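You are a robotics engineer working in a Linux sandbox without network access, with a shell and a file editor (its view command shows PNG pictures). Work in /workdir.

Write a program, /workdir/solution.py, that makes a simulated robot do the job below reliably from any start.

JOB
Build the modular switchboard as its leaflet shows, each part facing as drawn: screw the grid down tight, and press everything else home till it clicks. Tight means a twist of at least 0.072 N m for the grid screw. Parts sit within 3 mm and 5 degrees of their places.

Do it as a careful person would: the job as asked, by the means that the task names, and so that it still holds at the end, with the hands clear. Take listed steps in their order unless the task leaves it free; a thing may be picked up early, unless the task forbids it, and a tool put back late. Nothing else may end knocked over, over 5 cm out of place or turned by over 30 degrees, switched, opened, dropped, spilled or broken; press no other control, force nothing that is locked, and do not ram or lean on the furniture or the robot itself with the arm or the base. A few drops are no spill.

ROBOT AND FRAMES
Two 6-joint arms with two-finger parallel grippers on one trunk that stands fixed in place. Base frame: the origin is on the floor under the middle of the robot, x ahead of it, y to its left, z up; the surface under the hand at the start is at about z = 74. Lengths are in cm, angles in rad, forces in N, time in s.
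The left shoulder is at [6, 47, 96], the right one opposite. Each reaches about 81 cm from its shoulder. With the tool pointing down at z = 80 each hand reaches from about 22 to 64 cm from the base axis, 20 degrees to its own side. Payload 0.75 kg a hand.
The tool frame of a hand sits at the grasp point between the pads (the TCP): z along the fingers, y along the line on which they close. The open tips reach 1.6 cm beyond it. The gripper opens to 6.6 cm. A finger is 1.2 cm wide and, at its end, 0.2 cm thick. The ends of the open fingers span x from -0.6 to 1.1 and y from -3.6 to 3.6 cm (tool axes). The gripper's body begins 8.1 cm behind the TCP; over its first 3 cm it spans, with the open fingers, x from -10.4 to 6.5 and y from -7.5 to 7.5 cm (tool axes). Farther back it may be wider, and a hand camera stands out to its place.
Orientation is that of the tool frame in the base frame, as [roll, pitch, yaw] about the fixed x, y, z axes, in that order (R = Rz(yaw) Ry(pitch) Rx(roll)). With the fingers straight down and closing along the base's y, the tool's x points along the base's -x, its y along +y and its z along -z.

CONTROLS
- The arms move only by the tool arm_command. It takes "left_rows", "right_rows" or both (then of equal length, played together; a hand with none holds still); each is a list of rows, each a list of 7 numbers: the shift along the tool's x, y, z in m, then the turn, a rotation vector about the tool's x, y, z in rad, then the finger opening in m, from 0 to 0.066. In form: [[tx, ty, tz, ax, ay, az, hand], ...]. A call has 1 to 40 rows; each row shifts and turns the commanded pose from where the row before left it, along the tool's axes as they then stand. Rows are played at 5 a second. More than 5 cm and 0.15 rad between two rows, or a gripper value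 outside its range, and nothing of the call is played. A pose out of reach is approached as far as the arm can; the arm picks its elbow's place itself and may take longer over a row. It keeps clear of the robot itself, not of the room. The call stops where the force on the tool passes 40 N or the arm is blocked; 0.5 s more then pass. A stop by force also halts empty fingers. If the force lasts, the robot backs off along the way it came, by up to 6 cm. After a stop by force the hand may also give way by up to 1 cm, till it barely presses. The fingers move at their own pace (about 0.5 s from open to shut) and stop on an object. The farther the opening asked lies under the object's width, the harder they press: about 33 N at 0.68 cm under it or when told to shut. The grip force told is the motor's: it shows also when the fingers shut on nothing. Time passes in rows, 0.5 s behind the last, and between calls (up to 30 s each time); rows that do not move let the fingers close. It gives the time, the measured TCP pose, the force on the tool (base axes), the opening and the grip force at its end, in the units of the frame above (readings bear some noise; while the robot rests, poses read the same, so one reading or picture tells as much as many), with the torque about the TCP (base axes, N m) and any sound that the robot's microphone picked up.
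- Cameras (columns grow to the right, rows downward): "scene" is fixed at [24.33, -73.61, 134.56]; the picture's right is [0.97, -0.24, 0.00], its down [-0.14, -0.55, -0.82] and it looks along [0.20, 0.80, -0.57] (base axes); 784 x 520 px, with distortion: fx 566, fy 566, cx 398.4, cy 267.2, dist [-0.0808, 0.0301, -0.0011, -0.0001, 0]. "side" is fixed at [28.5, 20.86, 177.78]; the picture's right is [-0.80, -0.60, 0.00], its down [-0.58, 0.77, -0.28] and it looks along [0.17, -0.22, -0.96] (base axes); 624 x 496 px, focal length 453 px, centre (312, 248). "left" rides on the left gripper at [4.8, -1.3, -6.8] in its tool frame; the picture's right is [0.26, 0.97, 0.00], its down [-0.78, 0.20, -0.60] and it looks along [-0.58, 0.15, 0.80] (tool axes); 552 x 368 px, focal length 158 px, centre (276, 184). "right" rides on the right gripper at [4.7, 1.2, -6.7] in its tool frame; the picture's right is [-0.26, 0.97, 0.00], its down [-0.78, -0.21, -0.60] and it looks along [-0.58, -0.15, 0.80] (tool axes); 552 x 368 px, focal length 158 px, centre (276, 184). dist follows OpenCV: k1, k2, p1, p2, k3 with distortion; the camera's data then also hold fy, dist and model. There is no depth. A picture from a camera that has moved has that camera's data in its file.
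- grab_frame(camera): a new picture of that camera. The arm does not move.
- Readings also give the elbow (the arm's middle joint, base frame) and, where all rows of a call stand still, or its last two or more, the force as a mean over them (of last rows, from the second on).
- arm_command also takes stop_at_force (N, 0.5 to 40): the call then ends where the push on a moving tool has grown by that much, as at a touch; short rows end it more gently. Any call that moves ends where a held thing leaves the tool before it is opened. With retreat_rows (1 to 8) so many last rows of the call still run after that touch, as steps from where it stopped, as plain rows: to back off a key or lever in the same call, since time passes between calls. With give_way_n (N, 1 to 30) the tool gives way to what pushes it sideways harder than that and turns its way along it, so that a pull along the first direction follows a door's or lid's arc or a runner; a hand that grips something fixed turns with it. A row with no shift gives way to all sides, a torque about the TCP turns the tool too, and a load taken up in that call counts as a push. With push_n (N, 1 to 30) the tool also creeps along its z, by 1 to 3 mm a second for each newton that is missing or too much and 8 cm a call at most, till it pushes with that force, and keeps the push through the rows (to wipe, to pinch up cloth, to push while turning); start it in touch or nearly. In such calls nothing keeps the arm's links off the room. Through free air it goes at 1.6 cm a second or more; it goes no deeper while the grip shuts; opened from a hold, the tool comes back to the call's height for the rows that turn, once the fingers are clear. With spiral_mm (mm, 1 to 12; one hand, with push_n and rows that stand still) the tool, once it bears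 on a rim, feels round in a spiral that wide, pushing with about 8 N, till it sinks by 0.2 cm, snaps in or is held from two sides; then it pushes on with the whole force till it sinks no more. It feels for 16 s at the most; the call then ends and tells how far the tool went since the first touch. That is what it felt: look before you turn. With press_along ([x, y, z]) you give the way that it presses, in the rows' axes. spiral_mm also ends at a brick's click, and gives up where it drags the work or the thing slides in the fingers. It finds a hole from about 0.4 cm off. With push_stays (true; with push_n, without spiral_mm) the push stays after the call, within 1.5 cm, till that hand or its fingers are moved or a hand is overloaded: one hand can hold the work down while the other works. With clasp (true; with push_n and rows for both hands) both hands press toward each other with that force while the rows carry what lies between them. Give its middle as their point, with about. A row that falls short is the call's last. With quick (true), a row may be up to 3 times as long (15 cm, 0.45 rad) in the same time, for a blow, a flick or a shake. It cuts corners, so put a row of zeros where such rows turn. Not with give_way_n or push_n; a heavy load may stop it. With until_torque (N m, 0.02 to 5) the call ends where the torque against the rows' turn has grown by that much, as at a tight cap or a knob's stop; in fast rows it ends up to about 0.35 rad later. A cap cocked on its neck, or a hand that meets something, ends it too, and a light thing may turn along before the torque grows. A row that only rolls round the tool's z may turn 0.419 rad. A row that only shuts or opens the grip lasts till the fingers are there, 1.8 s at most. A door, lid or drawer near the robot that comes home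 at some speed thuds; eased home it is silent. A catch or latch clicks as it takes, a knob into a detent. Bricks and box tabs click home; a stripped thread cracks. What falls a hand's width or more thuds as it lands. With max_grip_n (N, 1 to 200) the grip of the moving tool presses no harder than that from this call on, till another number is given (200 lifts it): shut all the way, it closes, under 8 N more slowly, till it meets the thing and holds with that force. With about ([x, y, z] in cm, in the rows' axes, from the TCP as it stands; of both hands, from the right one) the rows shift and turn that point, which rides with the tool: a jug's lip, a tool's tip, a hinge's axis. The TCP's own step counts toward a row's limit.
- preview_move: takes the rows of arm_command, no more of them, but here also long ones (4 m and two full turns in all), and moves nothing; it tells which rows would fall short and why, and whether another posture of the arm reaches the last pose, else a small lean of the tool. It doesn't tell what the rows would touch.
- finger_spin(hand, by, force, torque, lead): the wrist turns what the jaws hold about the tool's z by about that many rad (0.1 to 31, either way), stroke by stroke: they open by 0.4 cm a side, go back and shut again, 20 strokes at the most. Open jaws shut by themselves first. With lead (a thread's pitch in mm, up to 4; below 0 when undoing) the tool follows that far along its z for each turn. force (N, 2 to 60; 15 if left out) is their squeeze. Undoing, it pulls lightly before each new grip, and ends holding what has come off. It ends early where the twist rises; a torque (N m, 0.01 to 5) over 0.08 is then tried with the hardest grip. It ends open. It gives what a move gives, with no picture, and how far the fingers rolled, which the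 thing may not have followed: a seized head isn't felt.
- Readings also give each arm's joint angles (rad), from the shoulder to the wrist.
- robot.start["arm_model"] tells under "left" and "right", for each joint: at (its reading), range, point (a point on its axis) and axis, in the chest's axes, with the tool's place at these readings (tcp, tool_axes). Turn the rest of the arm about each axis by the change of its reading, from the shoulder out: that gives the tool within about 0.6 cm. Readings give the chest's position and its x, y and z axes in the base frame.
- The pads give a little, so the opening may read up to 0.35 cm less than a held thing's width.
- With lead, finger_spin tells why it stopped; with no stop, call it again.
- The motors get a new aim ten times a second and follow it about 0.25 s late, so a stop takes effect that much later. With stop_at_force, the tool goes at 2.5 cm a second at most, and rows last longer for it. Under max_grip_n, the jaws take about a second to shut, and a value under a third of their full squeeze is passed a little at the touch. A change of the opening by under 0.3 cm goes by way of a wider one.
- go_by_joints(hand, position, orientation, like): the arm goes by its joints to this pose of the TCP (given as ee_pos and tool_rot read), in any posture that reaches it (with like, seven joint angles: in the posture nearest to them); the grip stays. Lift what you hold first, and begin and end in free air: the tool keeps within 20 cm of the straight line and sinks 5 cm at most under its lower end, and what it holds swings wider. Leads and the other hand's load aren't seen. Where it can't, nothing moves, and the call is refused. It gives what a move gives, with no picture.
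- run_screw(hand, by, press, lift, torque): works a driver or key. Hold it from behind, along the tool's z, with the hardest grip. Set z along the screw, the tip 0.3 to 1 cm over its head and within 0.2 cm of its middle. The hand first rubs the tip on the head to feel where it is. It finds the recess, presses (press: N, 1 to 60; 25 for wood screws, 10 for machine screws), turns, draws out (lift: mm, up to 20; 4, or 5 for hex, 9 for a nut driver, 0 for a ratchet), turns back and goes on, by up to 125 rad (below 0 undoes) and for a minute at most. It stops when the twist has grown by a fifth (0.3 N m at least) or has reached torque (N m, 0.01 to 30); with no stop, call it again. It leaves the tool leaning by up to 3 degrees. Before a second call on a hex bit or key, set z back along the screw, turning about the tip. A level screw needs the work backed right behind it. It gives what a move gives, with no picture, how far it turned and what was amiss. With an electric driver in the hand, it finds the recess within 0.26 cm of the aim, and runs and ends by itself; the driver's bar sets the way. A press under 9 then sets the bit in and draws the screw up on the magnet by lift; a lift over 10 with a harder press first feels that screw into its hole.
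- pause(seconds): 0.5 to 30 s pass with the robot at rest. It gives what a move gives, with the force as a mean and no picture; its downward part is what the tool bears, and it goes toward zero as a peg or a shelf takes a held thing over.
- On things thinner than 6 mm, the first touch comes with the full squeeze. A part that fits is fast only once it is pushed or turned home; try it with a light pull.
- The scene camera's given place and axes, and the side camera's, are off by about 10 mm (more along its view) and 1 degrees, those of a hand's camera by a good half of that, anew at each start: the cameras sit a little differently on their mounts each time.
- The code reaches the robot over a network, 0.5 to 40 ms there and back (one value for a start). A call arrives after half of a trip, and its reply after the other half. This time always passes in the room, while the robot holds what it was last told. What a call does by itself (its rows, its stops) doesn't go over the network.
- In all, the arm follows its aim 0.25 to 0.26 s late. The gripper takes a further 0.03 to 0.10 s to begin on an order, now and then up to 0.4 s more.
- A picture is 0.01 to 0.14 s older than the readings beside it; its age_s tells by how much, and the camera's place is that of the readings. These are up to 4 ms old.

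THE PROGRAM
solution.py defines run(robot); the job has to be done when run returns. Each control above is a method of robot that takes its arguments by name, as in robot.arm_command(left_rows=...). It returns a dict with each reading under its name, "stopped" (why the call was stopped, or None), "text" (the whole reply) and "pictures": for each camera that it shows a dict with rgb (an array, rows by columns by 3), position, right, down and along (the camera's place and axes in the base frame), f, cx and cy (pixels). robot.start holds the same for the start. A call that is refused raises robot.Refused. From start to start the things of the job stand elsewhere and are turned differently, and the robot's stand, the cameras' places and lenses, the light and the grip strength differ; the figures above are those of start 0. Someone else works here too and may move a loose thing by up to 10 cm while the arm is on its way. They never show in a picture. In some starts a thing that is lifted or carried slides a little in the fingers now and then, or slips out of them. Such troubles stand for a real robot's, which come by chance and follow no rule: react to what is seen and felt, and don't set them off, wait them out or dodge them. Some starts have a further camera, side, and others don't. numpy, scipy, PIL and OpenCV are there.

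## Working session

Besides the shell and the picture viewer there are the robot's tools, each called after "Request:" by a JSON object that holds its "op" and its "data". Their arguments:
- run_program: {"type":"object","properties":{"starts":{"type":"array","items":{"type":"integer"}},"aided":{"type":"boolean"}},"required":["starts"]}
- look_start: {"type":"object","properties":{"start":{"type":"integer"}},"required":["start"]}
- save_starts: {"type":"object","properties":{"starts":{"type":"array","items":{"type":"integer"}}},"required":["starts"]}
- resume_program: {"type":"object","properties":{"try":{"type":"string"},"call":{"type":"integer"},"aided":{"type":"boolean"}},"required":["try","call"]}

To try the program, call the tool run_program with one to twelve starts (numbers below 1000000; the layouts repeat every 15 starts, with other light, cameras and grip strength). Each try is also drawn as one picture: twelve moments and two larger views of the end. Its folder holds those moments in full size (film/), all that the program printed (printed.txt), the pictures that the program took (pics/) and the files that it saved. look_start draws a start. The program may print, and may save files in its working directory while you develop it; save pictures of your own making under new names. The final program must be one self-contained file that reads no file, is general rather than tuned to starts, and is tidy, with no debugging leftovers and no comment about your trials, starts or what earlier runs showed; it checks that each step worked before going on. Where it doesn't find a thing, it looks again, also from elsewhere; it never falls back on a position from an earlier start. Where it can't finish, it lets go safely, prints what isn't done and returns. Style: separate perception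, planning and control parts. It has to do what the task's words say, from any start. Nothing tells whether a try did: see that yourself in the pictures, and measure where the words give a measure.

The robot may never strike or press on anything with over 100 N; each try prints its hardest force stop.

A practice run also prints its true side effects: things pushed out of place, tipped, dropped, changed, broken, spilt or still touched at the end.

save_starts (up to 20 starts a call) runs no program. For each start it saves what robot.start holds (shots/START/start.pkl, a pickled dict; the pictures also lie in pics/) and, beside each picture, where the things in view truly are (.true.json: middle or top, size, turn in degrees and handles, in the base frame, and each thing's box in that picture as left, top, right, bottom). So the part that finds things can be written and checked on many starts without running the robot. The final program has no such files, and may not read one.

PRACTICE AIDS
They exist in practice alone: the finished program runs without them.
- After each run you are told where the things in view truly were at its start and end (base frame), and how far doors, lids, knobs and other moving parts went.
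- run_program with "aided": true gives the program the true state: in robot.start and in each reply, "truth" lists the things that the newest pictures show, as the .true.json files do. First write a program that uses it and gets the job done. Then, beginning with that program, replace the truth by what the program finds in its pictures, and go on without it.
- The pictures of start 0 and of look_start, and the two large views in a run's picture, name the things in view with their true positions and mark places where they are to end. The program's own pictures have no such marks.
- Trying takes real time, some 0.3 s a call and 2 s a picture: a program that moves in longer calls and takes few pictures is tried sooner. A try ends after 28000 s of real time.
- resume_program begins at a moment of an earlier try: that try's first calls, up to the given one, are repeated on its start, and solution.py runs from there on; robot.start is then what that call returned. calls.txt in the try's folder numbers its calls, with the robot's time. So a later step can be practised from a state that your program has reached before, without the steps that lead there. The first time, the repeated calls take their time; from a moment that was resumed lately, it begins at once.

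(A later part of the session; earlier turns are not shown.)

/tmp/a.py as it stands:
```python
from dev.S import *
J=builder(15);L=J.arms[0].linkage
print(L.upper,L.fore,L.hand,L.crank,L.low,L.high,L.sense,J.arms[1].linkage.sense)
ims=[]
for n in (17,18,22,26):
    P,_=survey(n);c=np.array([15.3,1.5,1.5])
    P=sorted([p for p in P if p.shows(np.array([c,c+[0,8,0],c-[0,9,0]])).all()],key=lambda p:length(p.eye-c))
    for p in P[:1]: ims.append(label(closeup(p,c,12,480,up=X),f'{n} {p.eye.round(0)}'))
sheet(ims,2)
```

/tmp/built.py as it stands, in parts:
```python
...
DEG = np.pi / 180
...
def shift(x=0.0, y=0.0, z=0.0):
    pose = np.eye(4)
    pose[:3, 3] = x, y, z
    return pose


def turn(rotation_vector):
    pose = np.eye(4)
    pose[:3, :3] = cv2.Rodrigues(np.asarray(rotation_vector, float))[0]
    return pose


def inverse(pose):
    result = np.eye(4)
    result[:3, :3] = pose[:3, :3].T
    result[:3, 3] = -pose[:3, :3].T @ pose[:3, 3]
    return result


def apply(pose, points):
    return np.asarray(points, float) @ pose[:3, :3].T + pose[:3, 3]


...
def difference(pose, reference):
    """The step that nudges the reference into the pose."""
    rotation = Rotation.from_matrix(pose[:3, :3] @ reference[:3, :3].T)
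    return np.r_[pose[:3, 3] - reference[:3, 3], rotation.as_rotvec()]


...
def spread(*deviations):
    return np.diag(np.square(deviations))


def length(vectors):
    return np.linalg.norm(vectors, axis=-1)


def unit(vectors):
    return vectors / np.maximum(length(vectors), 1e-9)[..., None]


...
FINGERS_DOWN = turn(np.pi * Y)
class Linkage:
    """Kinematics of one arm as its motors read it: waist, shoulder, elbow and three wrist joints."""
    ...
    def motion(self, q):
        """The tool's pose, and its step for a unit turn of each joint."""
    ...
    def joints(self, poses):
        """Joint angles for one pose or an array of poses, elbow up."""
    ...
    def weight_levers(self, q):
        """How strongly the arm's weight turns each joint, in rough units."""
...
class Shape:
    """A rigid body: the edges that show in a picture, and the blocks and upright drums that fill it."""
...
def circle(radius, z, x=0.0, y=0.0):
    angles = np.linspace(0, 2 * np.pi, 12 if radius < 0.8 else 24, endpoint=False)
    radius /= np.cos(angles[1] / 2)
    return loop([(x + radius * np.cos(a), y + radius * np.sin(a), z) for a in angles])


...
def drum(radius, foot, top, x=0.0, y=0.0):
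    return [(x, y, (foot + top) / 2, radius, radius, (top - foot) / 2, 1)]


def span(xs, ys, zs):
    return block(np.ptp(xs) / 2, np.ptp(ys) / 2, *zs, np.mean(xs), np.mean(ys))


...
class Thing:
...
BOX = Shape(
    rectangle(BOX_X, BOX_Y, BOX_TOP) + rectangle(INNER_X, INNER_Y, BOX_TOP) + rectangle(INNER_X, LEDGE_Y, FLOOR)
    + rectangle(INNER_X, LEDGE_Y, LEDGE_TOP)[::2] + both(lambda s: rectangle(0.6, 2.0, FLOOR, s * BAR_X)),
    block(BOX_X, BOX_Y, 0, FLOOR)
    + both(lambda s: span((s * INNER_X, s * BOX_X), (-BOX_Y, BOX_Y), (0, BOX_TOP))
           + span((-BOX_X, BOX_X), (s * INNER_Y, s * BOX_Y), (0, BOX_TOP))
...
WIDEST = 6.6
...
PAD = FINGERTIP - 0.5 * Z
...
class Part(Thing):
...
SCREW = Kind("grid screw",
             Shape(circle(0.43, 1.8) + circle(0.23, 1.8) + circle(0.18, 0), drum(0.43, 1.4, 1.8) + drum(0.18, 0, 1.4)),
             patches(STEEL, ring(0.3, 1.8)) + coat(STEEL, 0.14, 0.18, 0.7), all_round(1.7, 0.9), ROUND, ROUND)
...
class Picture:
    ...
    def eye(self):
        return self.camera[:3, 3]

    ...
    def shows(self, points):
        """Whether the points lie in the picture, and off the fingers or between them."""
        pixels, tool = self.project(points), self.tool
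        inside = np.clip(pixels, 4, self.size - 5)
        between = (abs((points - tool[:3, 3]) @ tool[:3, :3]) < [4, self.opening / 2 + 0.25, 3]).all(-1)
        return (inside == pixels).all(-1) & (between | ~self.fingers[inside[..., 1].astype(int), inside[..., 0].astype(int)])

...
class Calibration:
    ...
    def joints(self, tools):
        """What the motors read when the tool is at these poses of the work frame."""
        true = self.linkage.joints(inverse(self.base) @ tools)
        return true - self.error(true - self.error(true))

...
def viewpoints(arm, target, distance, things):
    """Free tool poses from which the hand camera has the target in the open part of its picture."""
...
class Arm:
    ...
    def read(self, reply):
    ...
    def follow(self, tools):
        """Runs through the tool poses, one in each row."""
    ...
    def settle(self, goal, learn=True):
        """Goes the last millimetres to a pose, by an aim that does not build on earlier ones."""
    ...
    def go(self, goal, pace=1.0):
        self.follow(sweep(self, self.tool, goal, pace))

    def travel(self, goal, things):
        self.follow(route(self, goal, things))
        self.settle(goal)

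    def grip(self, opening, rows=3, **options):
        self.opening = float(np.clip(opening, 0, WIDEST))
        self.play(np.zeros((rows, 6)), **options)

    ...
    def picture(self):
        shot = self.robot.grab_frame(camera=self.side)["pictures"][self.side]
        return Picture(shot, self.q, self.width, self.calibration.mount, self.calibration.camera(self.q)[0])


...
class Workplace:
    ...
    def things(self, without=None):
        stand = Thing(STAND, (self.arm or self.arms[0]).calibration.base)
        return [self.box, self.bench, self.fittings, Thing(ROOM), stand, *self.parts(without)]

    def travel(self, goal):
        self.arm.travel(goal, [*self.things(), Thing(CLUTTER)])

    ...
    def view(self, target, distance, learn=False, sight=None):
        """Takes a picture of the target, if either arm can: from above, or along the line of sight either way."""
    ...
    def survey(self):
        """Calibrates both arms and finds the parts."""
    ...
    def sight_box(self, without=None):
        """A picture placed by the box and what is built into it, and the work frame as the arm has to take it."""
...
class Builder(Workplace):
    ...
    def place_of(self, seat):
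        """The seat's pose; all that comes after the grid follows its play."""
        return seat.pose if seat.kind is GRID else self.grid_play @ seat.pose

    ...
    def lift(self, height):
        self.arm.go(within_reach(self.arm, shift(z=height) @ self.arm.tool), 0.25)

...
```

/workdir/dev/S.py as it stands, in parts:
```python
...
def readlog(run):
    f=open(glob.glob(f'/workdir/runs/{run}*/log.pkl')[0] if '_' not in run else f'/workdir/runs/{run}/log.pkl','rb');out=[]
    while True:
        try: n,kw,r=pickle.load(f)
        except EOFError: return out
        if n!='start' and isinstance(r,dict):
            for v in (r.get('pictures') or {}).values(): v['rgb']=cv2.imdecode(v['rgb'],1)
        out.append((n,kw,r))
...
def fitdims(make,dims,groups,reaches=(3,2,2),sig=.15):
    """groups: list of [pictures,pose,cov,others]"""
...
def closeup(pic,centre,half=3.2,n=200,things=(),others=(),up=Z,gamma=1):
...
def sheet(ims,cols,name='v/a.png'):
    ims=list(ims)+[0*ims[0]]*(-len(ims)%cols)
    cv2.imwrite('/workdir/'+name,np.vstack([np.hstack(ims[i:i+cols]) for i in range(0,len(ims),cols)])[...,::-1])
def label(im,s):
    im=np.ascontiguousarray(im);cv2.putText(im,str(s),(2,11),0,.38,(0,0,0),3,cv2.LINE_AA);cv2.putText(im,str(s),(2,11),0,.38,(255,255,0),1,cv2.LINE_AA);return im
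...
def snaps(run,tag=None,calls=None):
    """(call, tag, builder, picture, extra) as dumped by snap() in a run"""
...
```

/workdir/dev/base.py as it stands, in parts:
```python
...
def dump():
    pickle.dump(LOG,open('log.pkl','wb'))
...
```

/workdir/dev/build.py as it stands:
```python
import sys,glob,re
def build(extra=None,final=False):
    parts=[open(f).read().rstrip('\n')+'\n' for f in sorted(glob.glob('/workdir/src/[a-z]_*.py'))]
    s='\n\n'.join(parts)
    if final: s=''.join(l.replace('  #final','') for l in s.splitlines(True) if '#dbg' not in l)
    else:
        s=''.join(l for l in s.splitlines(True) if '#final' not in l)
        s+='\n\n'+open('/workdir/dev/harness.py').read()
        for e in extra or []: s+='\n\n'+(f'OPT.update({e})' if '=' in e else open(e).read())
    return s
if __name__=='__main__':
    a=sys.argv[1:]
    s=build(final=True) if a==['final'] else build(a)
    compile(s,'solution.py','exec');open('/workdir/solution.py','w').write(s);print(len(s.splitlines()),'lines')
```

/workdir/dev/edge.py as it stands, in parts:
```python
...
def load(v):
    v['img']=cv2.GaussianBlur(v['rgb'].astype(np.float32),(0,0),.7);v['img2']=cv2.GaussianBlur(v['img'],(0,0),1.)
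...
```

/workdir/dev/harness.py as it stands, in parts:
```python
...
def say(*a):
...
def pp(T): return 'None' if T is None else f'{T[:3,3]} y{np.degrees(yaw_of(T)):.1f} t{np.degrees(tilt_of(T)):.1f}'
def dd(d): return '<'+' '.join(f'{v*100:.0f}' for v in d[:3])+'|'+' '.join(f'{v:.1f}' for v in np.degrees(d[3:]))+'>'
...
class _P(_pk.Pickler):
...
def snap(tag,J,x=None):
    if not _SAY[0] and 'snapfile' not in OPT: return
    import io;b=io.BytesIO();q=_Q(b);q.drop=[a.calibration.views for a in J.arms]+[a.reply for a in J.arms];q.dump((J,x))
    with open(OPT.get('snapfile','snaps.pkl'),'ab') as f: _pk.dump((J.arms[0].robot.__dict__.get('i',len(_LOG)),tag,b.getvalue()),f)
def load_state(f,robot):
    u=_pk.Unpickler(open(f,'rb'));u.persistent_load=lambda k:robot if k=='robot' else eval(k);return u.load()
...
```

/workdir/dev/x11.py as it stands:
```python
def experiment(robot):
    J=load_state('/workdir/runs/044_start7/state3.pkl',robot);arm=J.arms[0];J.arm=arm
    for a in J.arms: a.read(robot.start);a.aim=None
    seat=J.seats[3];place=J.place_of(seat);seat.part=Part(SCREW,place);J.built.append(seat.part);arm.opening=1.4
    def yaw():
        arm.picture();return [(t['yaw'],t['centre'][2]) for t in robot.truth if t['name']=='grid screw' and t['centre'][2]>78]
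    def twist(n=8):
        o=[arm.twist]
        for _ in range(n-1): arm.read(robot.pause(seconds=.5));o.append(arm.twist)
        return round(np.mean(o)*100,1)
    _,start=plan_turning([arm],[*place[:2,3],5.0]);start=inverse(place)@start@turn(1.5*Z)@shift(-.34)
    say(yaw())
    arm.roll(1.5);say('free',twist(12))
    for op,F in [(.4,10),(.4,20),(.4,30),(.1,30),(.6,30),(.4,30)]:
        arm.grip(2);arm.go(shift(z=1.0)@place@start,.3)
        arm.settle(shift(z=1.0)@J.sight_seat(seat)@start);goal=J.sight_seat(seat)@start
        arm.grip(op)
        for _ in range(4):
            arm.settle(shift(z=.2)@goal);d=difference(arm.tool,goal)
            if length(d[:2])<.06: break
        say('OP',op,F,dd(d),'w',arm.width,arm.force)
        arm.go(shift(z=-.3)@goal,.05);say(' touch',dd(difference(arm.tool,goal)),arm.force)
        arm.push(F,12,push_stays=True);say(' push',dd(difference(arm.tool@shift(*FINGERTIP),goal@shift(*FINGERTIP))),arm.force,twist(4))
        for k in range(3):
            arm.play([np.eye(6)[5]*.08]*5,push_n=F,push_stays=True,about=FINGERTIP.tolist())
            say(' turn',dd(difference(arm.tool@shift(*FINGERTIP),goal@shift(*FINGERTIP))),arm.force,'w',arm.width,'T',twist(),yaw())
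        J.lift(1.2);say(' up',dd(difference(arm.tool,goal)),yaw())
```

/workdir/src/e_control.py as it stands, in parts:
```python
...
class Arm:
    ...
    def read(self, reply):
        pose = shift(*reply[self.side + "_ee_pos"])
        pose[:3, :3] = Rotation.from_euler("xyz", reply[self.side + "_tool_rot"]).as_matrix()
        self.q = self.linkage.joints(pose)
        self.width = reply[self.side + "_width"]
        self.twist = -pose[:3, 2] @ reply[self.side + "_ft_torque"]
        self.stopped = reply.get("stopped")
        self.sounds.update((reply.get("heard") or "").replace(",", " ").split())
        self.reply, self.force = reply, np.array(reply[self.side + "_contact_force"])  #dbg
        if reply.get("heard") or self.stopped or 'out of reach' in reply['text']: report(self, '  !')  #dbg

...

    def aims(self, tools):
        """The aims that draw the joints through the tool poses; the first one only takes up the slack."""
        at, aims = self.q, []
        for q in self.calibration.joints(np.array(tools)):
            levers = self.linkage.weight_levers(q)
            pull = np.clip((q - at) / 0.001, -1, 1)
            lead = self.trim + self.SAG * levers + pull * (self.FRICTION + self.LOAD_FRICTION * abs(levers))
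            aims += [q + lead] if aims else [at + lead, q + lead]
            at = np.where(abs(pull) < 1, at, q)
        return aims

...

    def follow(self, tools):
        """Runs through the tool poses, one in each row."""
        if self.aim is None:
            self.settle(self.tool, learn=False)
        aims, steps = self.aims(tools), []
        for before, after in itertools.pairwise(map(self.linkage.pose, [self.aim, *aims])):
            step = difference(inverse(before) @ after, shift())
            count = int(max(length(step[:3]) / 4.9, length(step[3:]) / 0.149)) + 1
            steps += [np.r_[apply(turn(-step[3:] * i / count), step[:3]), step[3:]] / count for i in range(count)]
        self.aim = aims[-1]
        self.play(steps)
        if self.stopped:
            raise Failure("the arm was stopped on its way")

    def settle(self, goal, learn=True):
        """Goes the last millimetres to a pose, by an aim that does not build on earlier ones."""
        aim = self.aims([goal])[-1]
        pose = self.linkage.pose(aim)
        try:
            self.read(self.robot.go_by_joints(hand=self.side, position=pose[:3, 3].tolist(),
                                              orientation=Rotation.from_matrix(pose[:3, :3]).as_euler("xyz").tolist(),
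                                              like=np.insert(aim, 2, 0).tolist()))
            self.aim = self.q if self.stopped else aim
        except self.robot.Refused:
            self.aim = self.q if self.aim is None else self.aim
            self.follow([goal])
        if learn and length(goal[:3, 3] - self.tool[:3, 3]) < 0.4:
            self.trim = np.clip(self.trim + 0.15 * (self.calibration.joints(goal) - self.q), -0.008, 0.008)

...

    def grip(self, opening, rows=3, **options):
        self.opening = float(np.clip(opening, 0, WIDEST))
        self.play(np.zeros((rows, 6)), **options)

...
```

View /workdir/v/a.png

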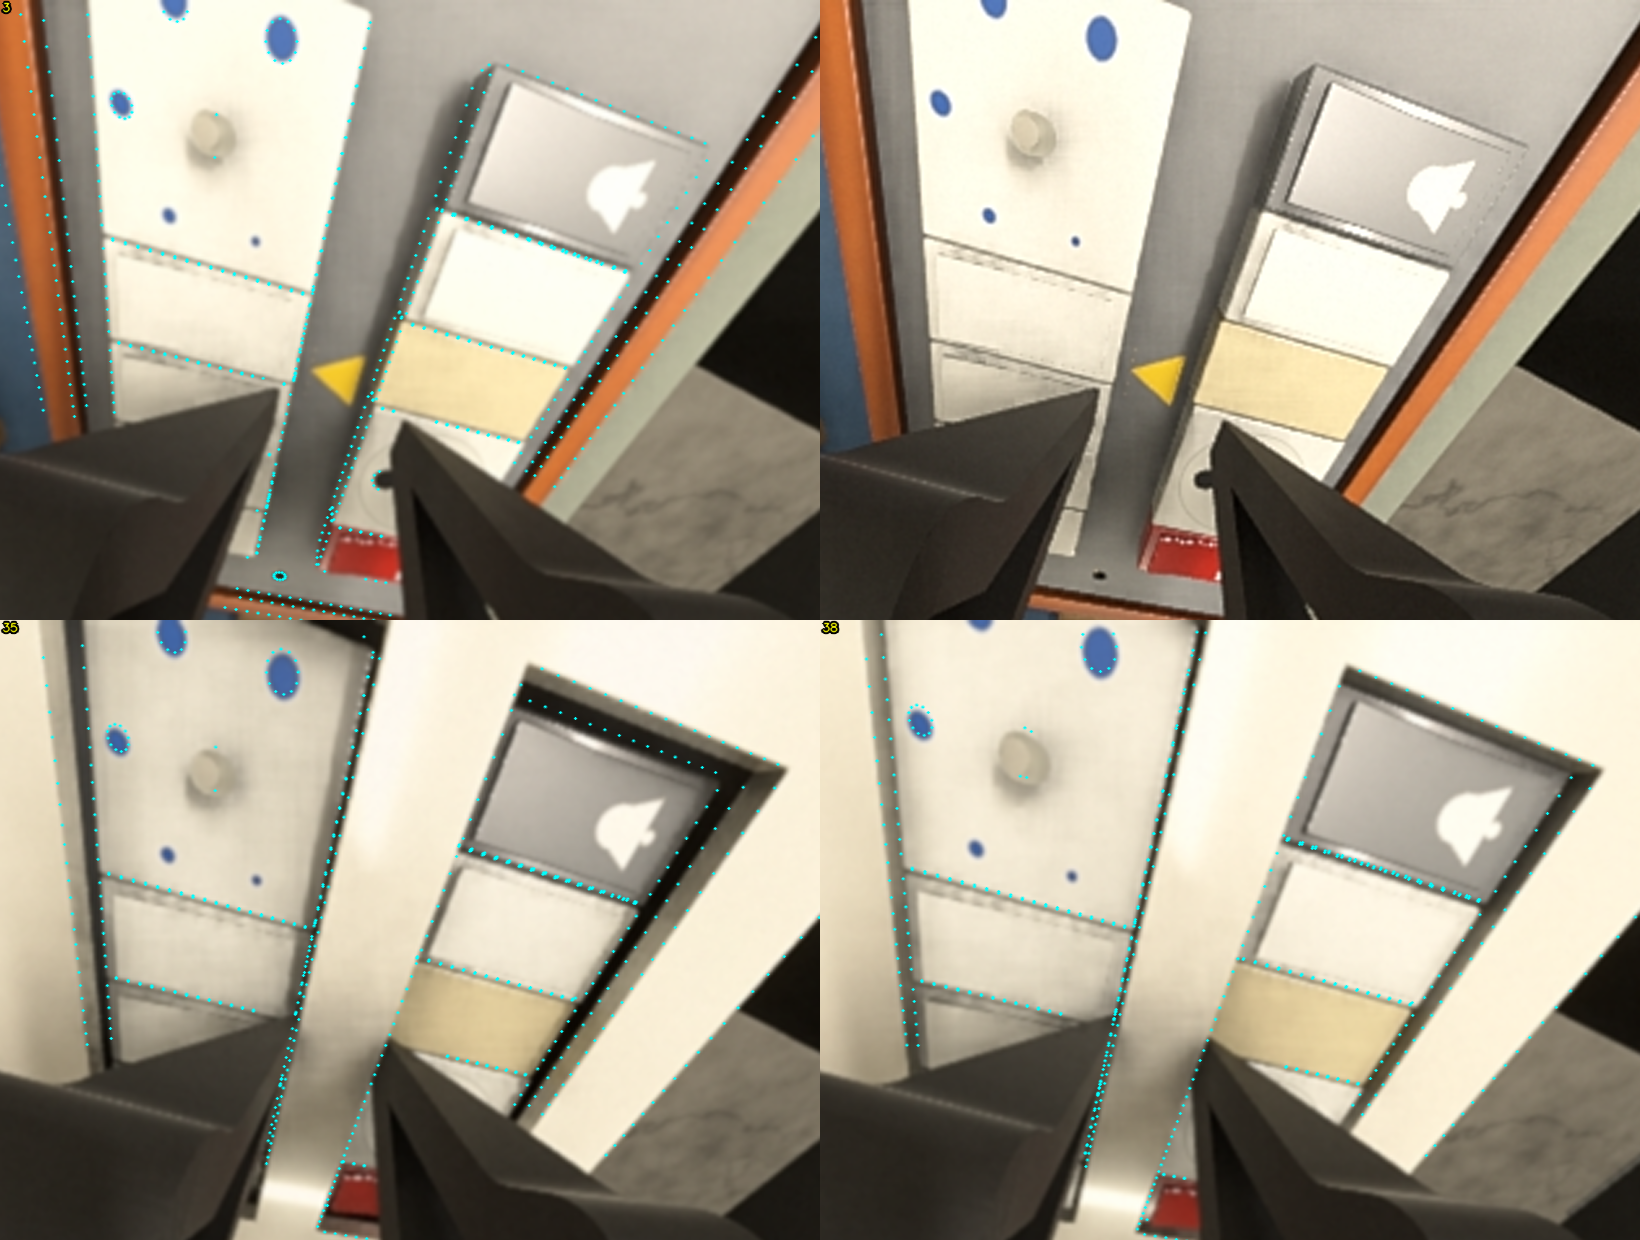

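```bash
cd /workdir && python3 - < /tmp/a.py
```

```text
30.586070358906845 30.004208038206908 19.972536143414533 0.19592577576683085 [-3.05 -1.82  0.03 -3.05 -1.83 -3.05] [3.05 1.22 3.11 3.05 2.2  3.05] -1.0 1.0
```

View /workdir/v/a.png

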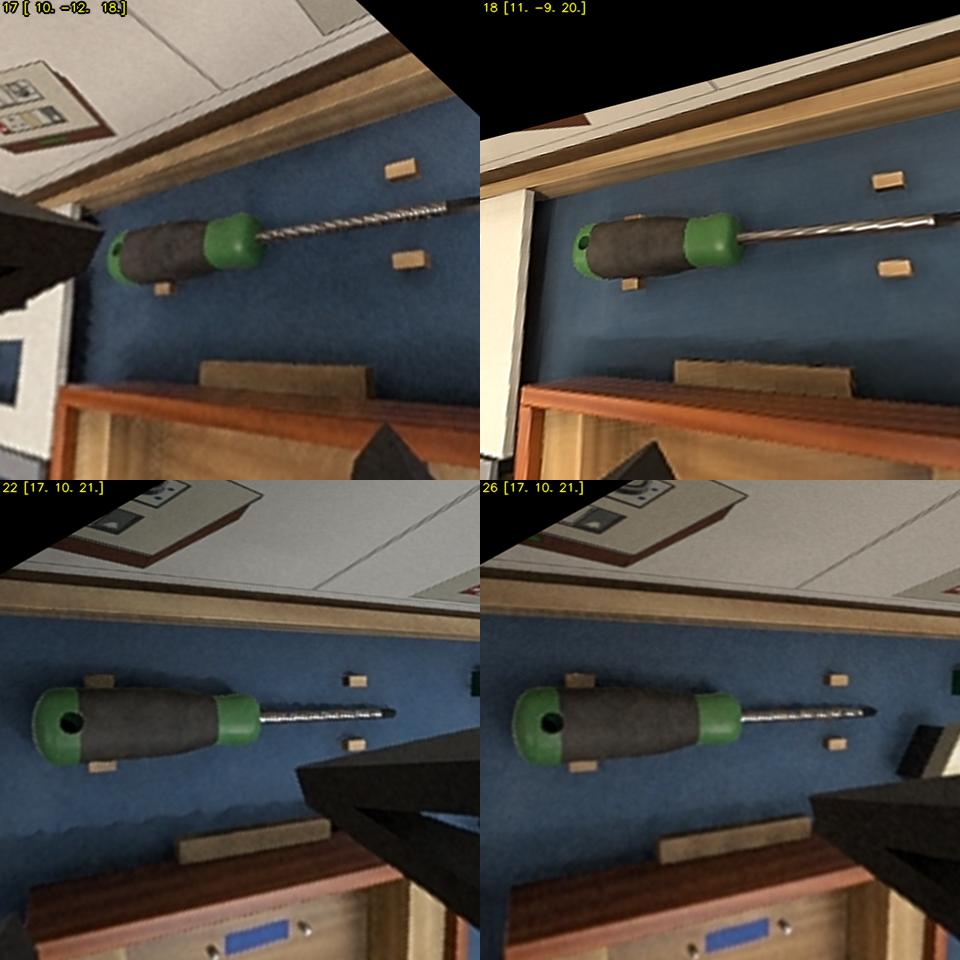

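```bash
cd /workdir && cat > /tmp/a.py <<'E'
from dev.S import *
for run in ('044_start7','044_start13','044_start0'):
    f=open(f'runs/{run}/log.pkl','rb');st=pickle.load(f)[2];L={s:Linkage(st,s) for s in('left','right')};D=[];T=[];W=[]
    while True:
        try: n,kw,r=pickle.load(f)
        except EOFError: break
        if n=='go_by_joints' and isinstance(r,dict) and not r['stopped']:
            s=kw['hand'];P=shift(*r[s+'_ee_pos']);P[:3,:3]=Rotation.from_euler('xyz',r[s+'_tool_rot']).as_matrix()
            q=L[s].joints(P);M=L[s].motion(q)[1]
            D.append(np.delete(kw['like'],2)-q);T.append(-M.T@np.r_[np.array(r[s+'_contact_force'])/100,r[s+'_ft_torque']]);W.append(L[s].weight_levers(q))
    D,T,W=map(np.array,(D,T,W))
    print(run,len(D))
    for j in range(6):
        A=np.c_[D[:,j],W[:,j],np.ones(len(D))];c=np.linalg.lstsq(A,T[:,j],rcond=None)[0];print(' ',j,c,'sd',(T[:,j]-A@c).std().round(3),T[:,j].std().round(3),(D[:,j].std()*1000).round(1))
def make(rs,rc,c0,c1,r1,z1,r2,z2,r3,z3,zt):
    return Shape(circle(rs,zt)+circle(rc,c1)+circle(r3,z3),drum(rs,.6,c0)+drum(rc,c0+.3,c1)+drum(r1,z1-.4,z1+.4)+drum(r2,z2-.5,z2+.5)+drum(r3,z3-1,z3+.8)+drum(1.2,c1,z3))
G=[]
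for n in SETS:
    P,_=survey(n);c=np.array([15.3,1.5,1.5])
    P=sorted([p for p in P if p.shows(np.array([c,c+[0,8,0],c-[0,9,0]])).all()],key=lambda p:length(p.eye-c))[:5]
    G.append([P,shift(15.3,-9.7,1.5)@turn(-np.pi/2*X),spread(.05,.01,.03,.005,.001,.005),[Thing(BOX)]])
fitdims(make,dict(rs=.3,rc=1.3,c0=10.,c1=12.5,r1=1.5,z1=14.2,r2=1.65,z2=16,r3=1.6,z3=18.5,zt=1.4),G,sig=.3)
for g in G: print(g[1][:3,3],g[1][:3,2])
E
python3 - < /tmp/a.py
```

```text
044_start7 430
  0 [18.74  0.    0.04] sd 0.278 0.282 2.4
  1 [39.6   0.52 -0.07] sd 0.654 0.848 13.4
  2 [142.36   1.49  -0.25] sd 0.813 1.136 5.6
  3 [ 6.83  0.06 -0.02] sd 0.107 0.11 3.6
  4 [-29.37   0.31   0.19] sd 0.805 0.812 3.7
  5 [ 0.51  0.   -0.  ] sd 0.027 0.027 4.2
044_start13 409
  0 [ 6.64 -0.    0.01] sd 0.306 0.306 2.2
  1 [41.14  0.55 -0.06] sd 0.721 0.88 12.5
  2 [143.79   1.8   -0.62] sd 0.823 1.167 5.9
  3 [ 7.55  0.07 -0.01] sd 0.107 0.11 3.4
  4 [-23.73  -0.54   0.1 ] sd 0.796 0.802 3.7
  5 [-0.09  0.   -0.  ] sd 0.03 0.03 4.0
044_start0 417
  0 [36.08  0.    0.05] sd 0.555 0.568 3.3
  1 [172.39   1.81   0.08] sd 2.535 4.199 18.9
  2 [220.88   2.09  -0.28] sd 1.447 2.717 10.3
  3 [59.03  0.69 -0.02] sd 0.281 0.77 10.4
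  4 [45.14  0.21 -0.08] sd 1.165 1.194 5.7
  5 [ 4.42 -0.   -0.01] sd 0.042 0.052 6.7
{'rs': 0.14, 'rc': 1.24, 'c0': 5.92, 'c1': 12.71, 'r1': 1.56, 'z1': 14.2, 'r2': 1.66, 'z2': 16.01, 'r3': 1.67, 'z3': 18.82, 'zt': 1.53} 0.37
[15.38 -9.68  0.91] [-0.    1.    0.03]
[15.27 -9.66  0.81] [0.01 1.   0.04]
[15.36 -9.67  0.82] [-0.    1.    0.04]
[15.29 -9.65  0.77] [0.   1.   0.04]
[15.26 -9.65  0.8 ] [0.   1.   0.04]
[15.28 -9.68  0.86] [0.   1.   0.04]
[15.25 -9.69  0.76] [0.01 1.   0.04]
[15.23 -9.68  1.04] [0.01 1.   0.02]
```

```bash
cd /workdir && cp -r src bak/src_045 && python3 - <<'E'
from dev.ed import sub
sub('a','''        self.span = self.upper + self.fore
''','''        self.span = self.upper + self.fore
        self.posture = 1  # 1 while the wrist is bent down from the forearm's line, -1 while it is bent up
''')
sub('a','''        s = self.sense
        return np.stack([s * heading, lean - self.crank, bend + self.crank,
...
                         s * np.arctan2(m[..., 2, 1], -m[..., 2, 0])], -1)
''','''        s, p = self.sense, self.posture
        return np.stack([s * heading, lean - self.crank, bend + self.crank,
                         s * np.arctan2(p * m[..., 1, 2], p * m[..., 0, 2]), p * np.arccos(np.clip(m[..., 2, 2], -1, 1)),
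                         s * np.arctan2(p * m[..., 2, 1], -p * m[..., 2, 0])], -1)
''')
sub('d','''    return np.where((spare > 1) & (bend > 0.3) & (q[..., 4] > 0.3) & (abs(q[..., 3]) < 1.6), cost, np.inf)''',
'''    return np.where((spare > 1) & (bend > 0.3) & (linkage.posture * q[..., 4] > 0.3) & (abs(q[..., 3]) < 1.6), cost, np.inf)''')
E
sed -i "s/^def load_state(f,robot):/Linkage.posture=1\ndef load_state(f,robot):/" dev/harness.py
cat > dev/x12.py <<'E'
def experiment(robot):
    J=load_state('/workdir/runs/044_start7/state3.pkl',robot);arm,eye=J.arms;J.arm=arm
    for a in J.arms: a.read(robot.start);a.aim=None
    seat=J.seats[3];place=J.place_of(seat);seat.part=Part(SCREW,place);J.built.append(seat.part);arm.opening=1.4
    def tr(n): return [(t['centre'],t['yaw'],t['tilt']) for t in robot.truth if t['name']==n and (n!='grid screw' or t['centre'][2]>78)]
    arm.grip(5);J.lift(3)
    fr=J.sight_box()[1]
    lying=fr@shift(15.3,-9.7,1.5)@turn(-np.pi/2*X)
    tool=fr@shift(15.3,5.6,1.35)@turn(np.pi/2*Z)@FINGERS_DOWN@shift(*-PAD);say('x axis',tool[:3,0],arm.calibration.joints(tool))
    for y in (-4,5):
        for p in J.view([15.3,y,1.5],14): say(tr('cross screwdriver'))
    J.travel(shift(z=4)@tool);arm.picture();arm.go(tool,.2);arm.settle(tool);arm.picture();say(tr('cross screwdriver'))
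    arm.grip(0,5,max_grip_n=200);say('w',arm.width);J.lift(3);arm.picture();say('w',arm.width,tr('cross screwdriver'))
    held=inverse(tool)@lying
    arm.go(shift(z=8)@arm.tool,.5);arm.go(shift(-14,0,14)@arm.tool,.7)
    sh=apply(arm.calibration.base,arm.linkage.shoulder);head=apply(fr@place,1.8*Z);rad=np.arctan2(*(head-sh)[1::-1])
    def at(phi,rise):
        T=turn((rad+phi)*Z)@turn(np.pi/2*Y);T[:3,3]=head+rise*Z-T[:3,:3]@held[:3,3];return T
    arm.linkage.posture=-1;say('to',arm.calibration.joints(at(.8,6)),'from',arm.q)
    arm.settle(at(.8,6),learn=False);say('flipped',arm.q,arm.reply['left_joint angles'],dd(difference(arm.tool,at(.8,6))),arm.width,arm.reply['clock'])
    for _ in range(3): arm.settle(at(.8,2));say(dd(difference(arm.tool@held,at(.8,2)@held)),(arm.calibration.joints(at(.8,2))-arm.q)*1000,arm.force)
    arm.picture()
    J.arm=eye;extra=[Thing(Shape(solids=drum(3,0,26)),shift(*head[:2])),Thing(Shape(solids=span((-10.5,6.5),(-7.5,7.5),(-25,-6))),arm.tool)]
    th=J.things;J.things=lambda without=None:th(without)+extra
    eye.opening=WIDEST;P=[]
    for az in (-50,-130,-90):
        tools=viewpoints(eye,head,11,J.things());rays=unit((tools@eye.calibration.mount)[:,:3,3]-head)
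        want=np.array([np.cos(az*DEG),np.sin(az*DEG),1])/2**.5;i=np.argmax(rays@want);say('view',len(tools),rays[i])
        J.travel(tools[i]);p,f=J.sight_box();snap('obs',J);say(J.fit.found,J.fit.sought,pp(f),tr('cross screwdriver'),tr('grid screw'));P.append(p)
    del J.things
    with open('state.pkl','wb') as f: _P(f).dump((J,held,head,rad,P))
E
python3 dev/build.py dev/x12.py
```

```text
2209 lines
```

Request:
{"op": "resume_program", "data": {"try": "044_start7", "call": 411, "aided": true}}

```text
start 7: the program ran to its end; ended at 594 s after 30 calls; force stops 0; side effects: grid driver is still touched; picture: runs/046_start7/film.png
truly, at the start (base frame, cm): grey module grid middle [36.2, 44.0, 77.6], turned -90.0 degrees; blue neutral bar middle [52.2, -3.5, 75.9], turned -90.0 degrees; green earth bar middle [57.2, -3.5, 75.9], turned -90.0 degrees; grid screw middle [53.5, -14.5, 76.1], turned 102.0 degrees; amber indicator module middle [40.0, -6.2, 76.9], turned -90.0 degrees; white rocker switch middle [29.1, 9.1, 76.9], turned -1.0 degrees; white rocker switch middle [28.5, -0.3, 76.9], turned -65.0 degrees; white rocker switch middle [29.0, -20.9, 76.9], turned -31.0 degrees; fan regulator middle [56.6, -21.2, 77.4], turned -115.0 degrees; red power switch middle [29.4, -13.9, 76.9], turned -75.0 degrees; socket module middle [48.2, -10.5, 76.9], turned -90.0 degrees; cream blank module middle [47.5, -3.3, 76.9], turned -140.0 degrees; white rocker switch middle [36.0, -18.0, 76.9], turned -172.0 degrees; grey bell push middle [50.2, -19.1, 76.9], turned -16.0 degrees; white cover plate middle [51.8, 44.0, 77.7], turned -90.0 degrees; black regulator knob middle [42.5, -19.4, 75.9], turned -97.0 degrees
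truly, at the end (base frame, cm): grey module grid middle [40.1, 16.9, 79.5], turned -91.0 degrees; blue neutral bar middle [43.2, 17.0, 76.5], turned -90.0 degrees; green earth bar middle [37.2, 17.0, 76.5], turned 90.0 degrees; amber indicator module middle [40.0, -6.2, 76.9], turned -90.0 degrees; white rocker switch middle [29.1, 9.1, 76.9], turned -1.0 degrees; white rocker switch middle [28.5, -0.3, 76.9], turned -65.0 degrees; white rocker switch middle [29.0, -20.9, 76.9], turned -31.0 degrees; fan regulator middle [56.6, -21.2, 77.4], turned -115.0 degrees; red power switch middle [29.4, -13.9, 76.9], turned -75.0 degrees; socket module middle [48.2, -10.5, 76.9], turned -90.0 degrees; cream blank module middle [47.5, -3.3, 76.9], turned -140.0 degrees; white rocker switch middle [36.0, -18.0, 76.9], turned -172.0 degrees; grey bell push middle [50.2, -19.1, 76.9], turned -16.0 degrees; white cover plate middle [51.8, 44.0, 77.7], turned -90.0 degrees; black regulator knob middle [42.5, -19.4, 75.9], turned -97.0 degrees; cross screwdriver middle [40.7, 7.8, 93.0], turned 113.0 degrees
    return _wrapfunc(a, 'argmax', axis=axis, out=out, **kwds)
    return bound(*args, **kwds)
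ValueError: attempt to get argmax of an empty sequence
```

```bash
cd /workdir && cut -c1-220 runs/046_start7/say.txt | head -14; ls runs/046_start7/pics runs/046_start7/film; python3 - <<'E'
from dev.S import *
LG=readlog('046_start7');ims=[label(r['pictures'][k['camera']]['rgb'],i) for i,(n,k,r) in enumerate(LG) if n=='grab_frame'][1:]
sheet(ims,3)
E
```

```text
[4] x axis [-0. -1. 0.] [0.41 0.91 1.06 0.11 1.17 2.02]
[7] look left 2.06 75 82 <9 1 0|0.2 -0.1 0.2>
[7] [([55.5, 17.5, 76.7], -90.0, 0)]
[10] look left 2.02 56 65 <3 2 3|0.1 -0.0 0.0>
[10] [([55.5, 17.5, 76.7], -90.0, 0)]
[16] [([55.5, 17.5, 76.7], -90.0, 0)]
[17] w 2.99
[19] w 2.99 [([55.1, 17.4, 79.7], -93.0, 7)]
[21] to [1.2 0.39 1.88 1.42 -1.27 -0.81] from [0.57 0.24 1.35 0.12 1.55 2.16]
[22] REFUSED go_by_joints it found no way there; nothing moved
[23] flipped [1.2 0.4 1.88 1.44 -1.28 -0.81] [1.197, 0.398, 0.0, 1.88, -1.703, 1.274, 2.327] <7 12 -30|0.1 0.5 0.7> 2.99 591.2
[24] REFUSED go_by_joints it found no way there; nothing moved
[25] <-15 9 -12|-0.1 0.5 0.2> [0.11 2.63 -1.78 -8.81 -5.27 1.54] [0. -1. 1.3]
[26] REFUSED go_by_joints it found no way there; nothing moved
runs/046_start7/film:
00_555s.png
01_555s.png
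02_555s.png
03_585s.png
04_585s.png
05_585s.png
06_585s.png
07_585s.png
08_585s.png
09_594s.png
10_594s.png
11_594s.png

runs/046_start7/pics:
459_left.json
459_left.png
462_left.json
462_left.png
465_left.json
465_left.png
468_left.json
468_left.png
471_left.json
471_left.png
474_left.json
474_left.png
486_left.json
486_left.png
```

View /workdir/v/a.png

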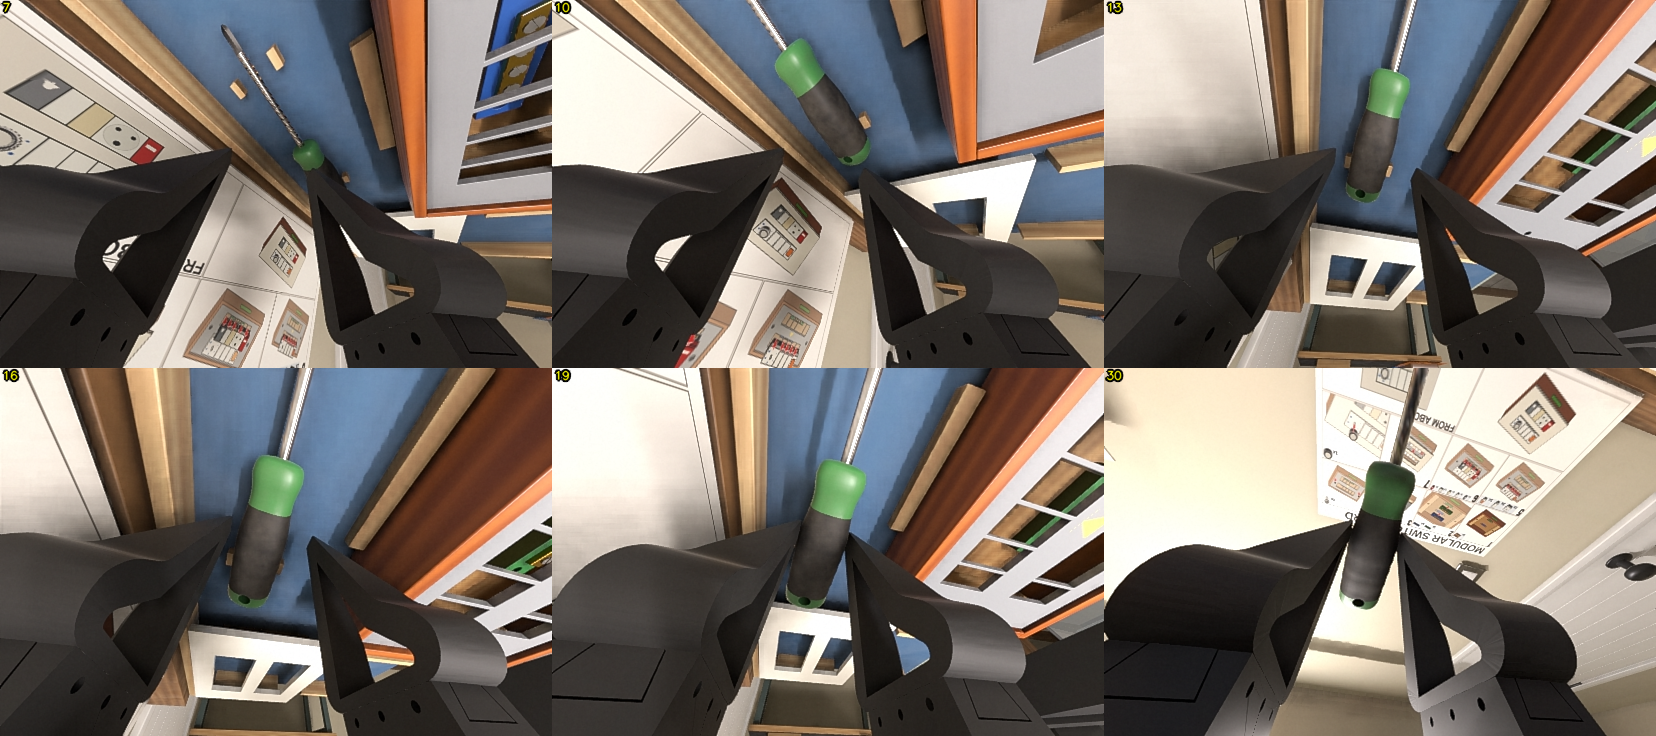

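View /workdir/runs/046_start7/film.png

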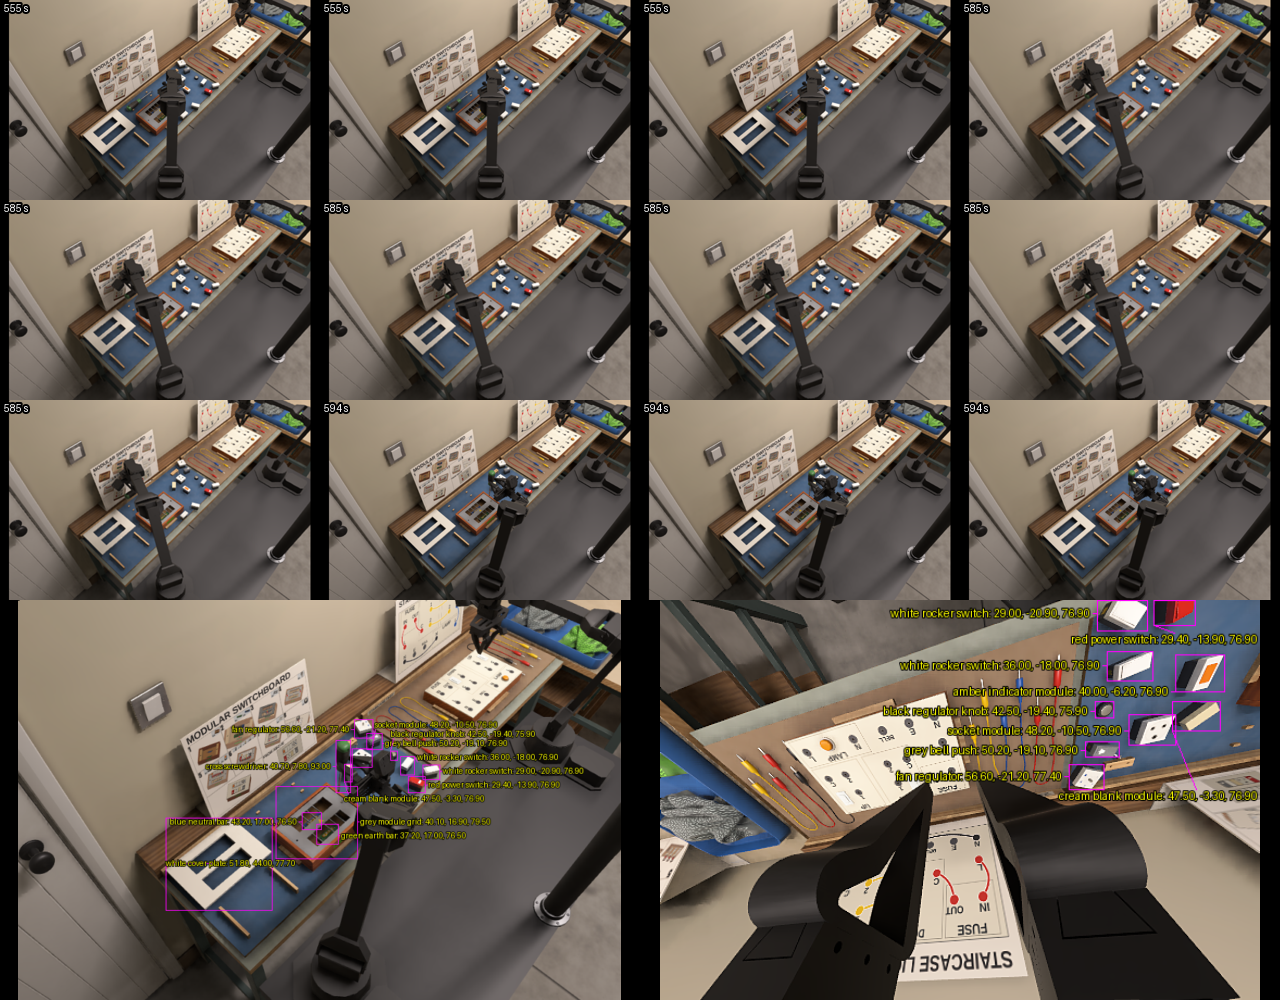

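```bash
cd /workdir && python3 - <<'E'
from dev.ed import sub
sub('e','''    def aims(self, tools):
...
        for q in self.calibration.joints(np.array(tools)):
''','''    def aims(self, joints):
        """The aims that draw the joints through these angles; the first one only takes up the slack."""
        at, aims = self.q, []
        for q in joints:
''')
sub('e','''    def follow(self, tools):
...
        aims, steps = self.aims(tools), []
''','''    def follow(self, tools):
        """Runs through the tool poses, one in each row."""
        self.follow_joints(self.calibration.joints(np.array(tools)))

    def follow_joints(self, joints):
        if self.aim is None:
            self.settle(self.tool, learn=False)
        aims, steps = self.aims(joints), []
''')
sub('e','''        aim = self.aims([goal])[-1]
''','''        aim = self.aims([self.calibration.joints(goal)])[-1]
''')
sub('e','''        self.q = self.linkage.joints(pose)
''','''        self.linkage.posture = -1 if reply[self.side + "_joint angles"][5] < 0 else 1
        self.q = self.linkage.joints(pose)
''')
sub('e','''    def grip(self, opening''','''    def bend_wrist(self, angle):
        """Turns the wrist's middle joint alone, to this angle."""
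        turns = np.linspace(0, angle - self.q[4], int(abs(angle - self.q[4]) / 0.1) + 2)[1:]
        self.follow_joints(self.q + np.outer(turns, np.eye(6)[4]))

    def grip(self, opening''')
s=open('dev/x12.py').read()
s=s.replace("""    for y in (-4,5):
        for p in J.view([15.3,y,1.5],14): say(tr('cross screwdriver'))
""","")
s=s.replace("arm.go(shift(z=8)@arm.tool,.5);arm.go(shift(-14,0,14)@arm.tool,.7)","arm.go(shift(z=8)@arm.tool,.5)")
s=s.replace("""    arm.linkage.posture=-1;say('to',arm.calibration.joints(at(.8,6)),'from',arm.q)
    arm.settle(at(.8,6),learn=False);""","""    A=shift(*sh)@turn(rad*Z)@shift(32,0,-4)@FINGERS_DOWN;arm.go(A);arm.settle(A);say(arm.q);arm.bend_wrist(-.55);say(arm.q,arm.reply['left_joint angles'],arm.reply['clock'])
    arm.go(at(0,6),.5);arm.follow([at(f,6) for f in np.linspace(0,.8,9)])
    arm.settle(at(.8,6),learn=False);""")
s=s.replace("drum(3,0,26)","drum(.3,0,17)+drum(1.7,15,28)").replace("eye.opening=WIDEST","eye.grip(.5)").replace("head,11,","head,13,")
open('dev/x12.py','w').write(s)
E
python3 dev/build.py dev/x12.py
```

```text
2217 lines
```

Request:
{"op": "resume_program", "data": {"try": "044_start7", "call": 411, "aided": true}}

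```text
start 7: the program ran to its end; ended at 605 s after 29 calls; force stops 0; side effects: grid driver is still touched; picture: runs/047_start7/film.png
truly, at the start (base frame, cm): grey module grid middle [36.2, 44.0, 77.6], turned -90.0 degrees; blue neutral bar middle [52.2, -3.5, 75.9], turned -90.0 degrees; green earth bar middle [57.2, -3.5, 75.9], turned -90.0 degrees; grid screw middle [53.5, -14.5, 76.1], turned 102.0 degrees; amber indicator module middle [40.0, -6.2, 76.9], turned -90.0 degrees; white rocker switch middle [29.1, 9.1, 76.9], turned -1.0 degrees; white rocker switch middle [28.5, -0.3, 76.9], turned -65.0 degrees; white rocker switch middle [29.0, -20.9, 76.9], turned -31.0 degrees; fan regulator middle [56.6, -21.2, 77.4], turned -115.0 degrees; red power switch middle [29.4, -13.9, 76.9], turned -75.0 degrees; socket module middle [48.2, -10.5, 76.9], turned -90.0 degrees; cream blank module middle [47.5, -3.3, 76.9], turned -140.0 degrees; white rocker switch middle [36.0, -18.0, 76.9], turned -172.0 degrees; grey bell push middle [50.2, -19.1, 76.9], turned -16.0 degrees; white cover plate middle [51.8, 44.0, 77.7], turned -90.0 degrees; black regulator knob middle [42.5, -19.4, 75.9], turned -97.0 degrees
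truly, at the end (base frame, cm): grey module grid middle [40.1, 16.9, 79.5], turned -91.0 degrees; blue neutral bar middle [43.2, 17.0, 76.5], turned -90.0 degrees; green earth bar middle [37.2, 17.0, 76.5], turned 90.0 degrees; grid screw middle [40.1, 8.0, 79.3], turned 1.0 degrees; amber indicator module middle [40.0, -6.2, 76.9], turned -90.0 degrees; white rocker switch middle [29.1, 9.1, 76.9], turned -1.0 degrees; white rocker switch middle [28.5, -0.3, 76.9], turned -65.0 degrees; white rocker switch middle [29.0, -20.9, 76.9], turned -31.0 degrees; fan regulator middle [56.6, -21.2, 77.4], turned -115.0 degrees; red power switch middle [29.4, -13.9, 76.9], turned -75.0 degrees; socket module middle [48.2, -10.5, 76.9], turned -90.0 degrees; cream blank module middle [47.5, -3.3, 76.9], turned -140.0 degrees; white rocker switch middle [36.0, -18.0, 76.9], turned -172.0 degrees; grey bell push middle [50.2, -19.1, 76.9], turned -16.0 degrees; white cover plate middle [51.8, 44.0, 77.7], turned -90.0 degrees; black regulator knob middle [42.5, -19.4, 75.9], turned -97.0 degrees
ithout)  #dbg
    ~~~~^^^^^^^^^^^^^^^^^^^^^^
  File "solution.py", line 2158, in snap
    import io;b=io.BytesIO();q=_Q(b);q.drop=[a.calibration.views for a in J.arms]+[a.reply for a in J.arms];q.dump((J,x))
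                                                                                                            ~~~~~~^^^^^^^
AttributeError: Can't get local object 'experiment.<locals>.<lambda>'
```

```bash
cd /workdir && cut -c1-220 runs/047_start7/say.txt | head -24; python3 - <<'E'
from dev.S import *
ims=[]
for i,t,J,p,x in snaps('047_start7','obs'):
    ims.append(np.hstack([label(p.raw.copy(),i),closeup(p,np.array([0,-9,6.]),2,368)]))
sheet(ims,1)
E
```

```text
[4] x axis [-0. -1. 0.] [0.41 0.91 1.06 0.11 1.17 2.02]
[10] [([55.5, 17.5, 76.7], -90.0, 0)]
[11] w 2.99
[13] w 2.99 [([55.1, 17.3, 79.6], -93.0, 6)]
[16] [0.81 -0.02 2.08 0.11 1.09 0.02]
[17] [0.81 -0.02 2.08 0.11 -0.55 0.02] [0.813, -0.019, 0.0, 2.077, 0.108, -0.545, 0.016] 586.5
[20] flipped [1.2 0.4 1.88 1.43 -1.28 -0.81] [1.196, 0.394, 0.0, 1.88, 1.429, -1.276, -0.813] <6 7 -2|0.0 -0.0 0.5> 2.99 591.9
[21] <-11 12 -16|-0.0 0.6 0.2> [1.32 1.68 -0.97 -8.95 -5.7 2.33] [0. 0. 1.4]
[22] <2 3 -9|0.1 0.1 -0.0> [0.76 -1.84 0.14 0.39 -0.87 0.19] [-1.7 4.2 0.6]
[23] <2 6 -7|0.1 0.1 0.1> [0.8 -1.28 0.22 -0.68 -0.48 1.4 ] [0.8 -3.1 -4.3]
[25] view 17 [0.31 -0.52 0.8 ]
[29] Traceback (most recent call last): File "solution.py", line 2182, in run try: globals().get('experiment',_run)(R) ~~~~~~~~~~~~~~~~~~~~~~~~~~~~~~~~^^^ File "solution.py", line 2215, in experiment J.travel(tools[i]);p
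[29] END clock 604.8 real 31.04 cpu 0.73 MB 130Traceback (most recent call last):
  File "<stdin>", line 5, in <module>
  File "/workdir/dev/S.py", line 109, in sheet
    ims=list(ims)+[0*ims[0]]*(-len(ims)%cols)
                     ~~~^^^
IndexError: list index out of range
```

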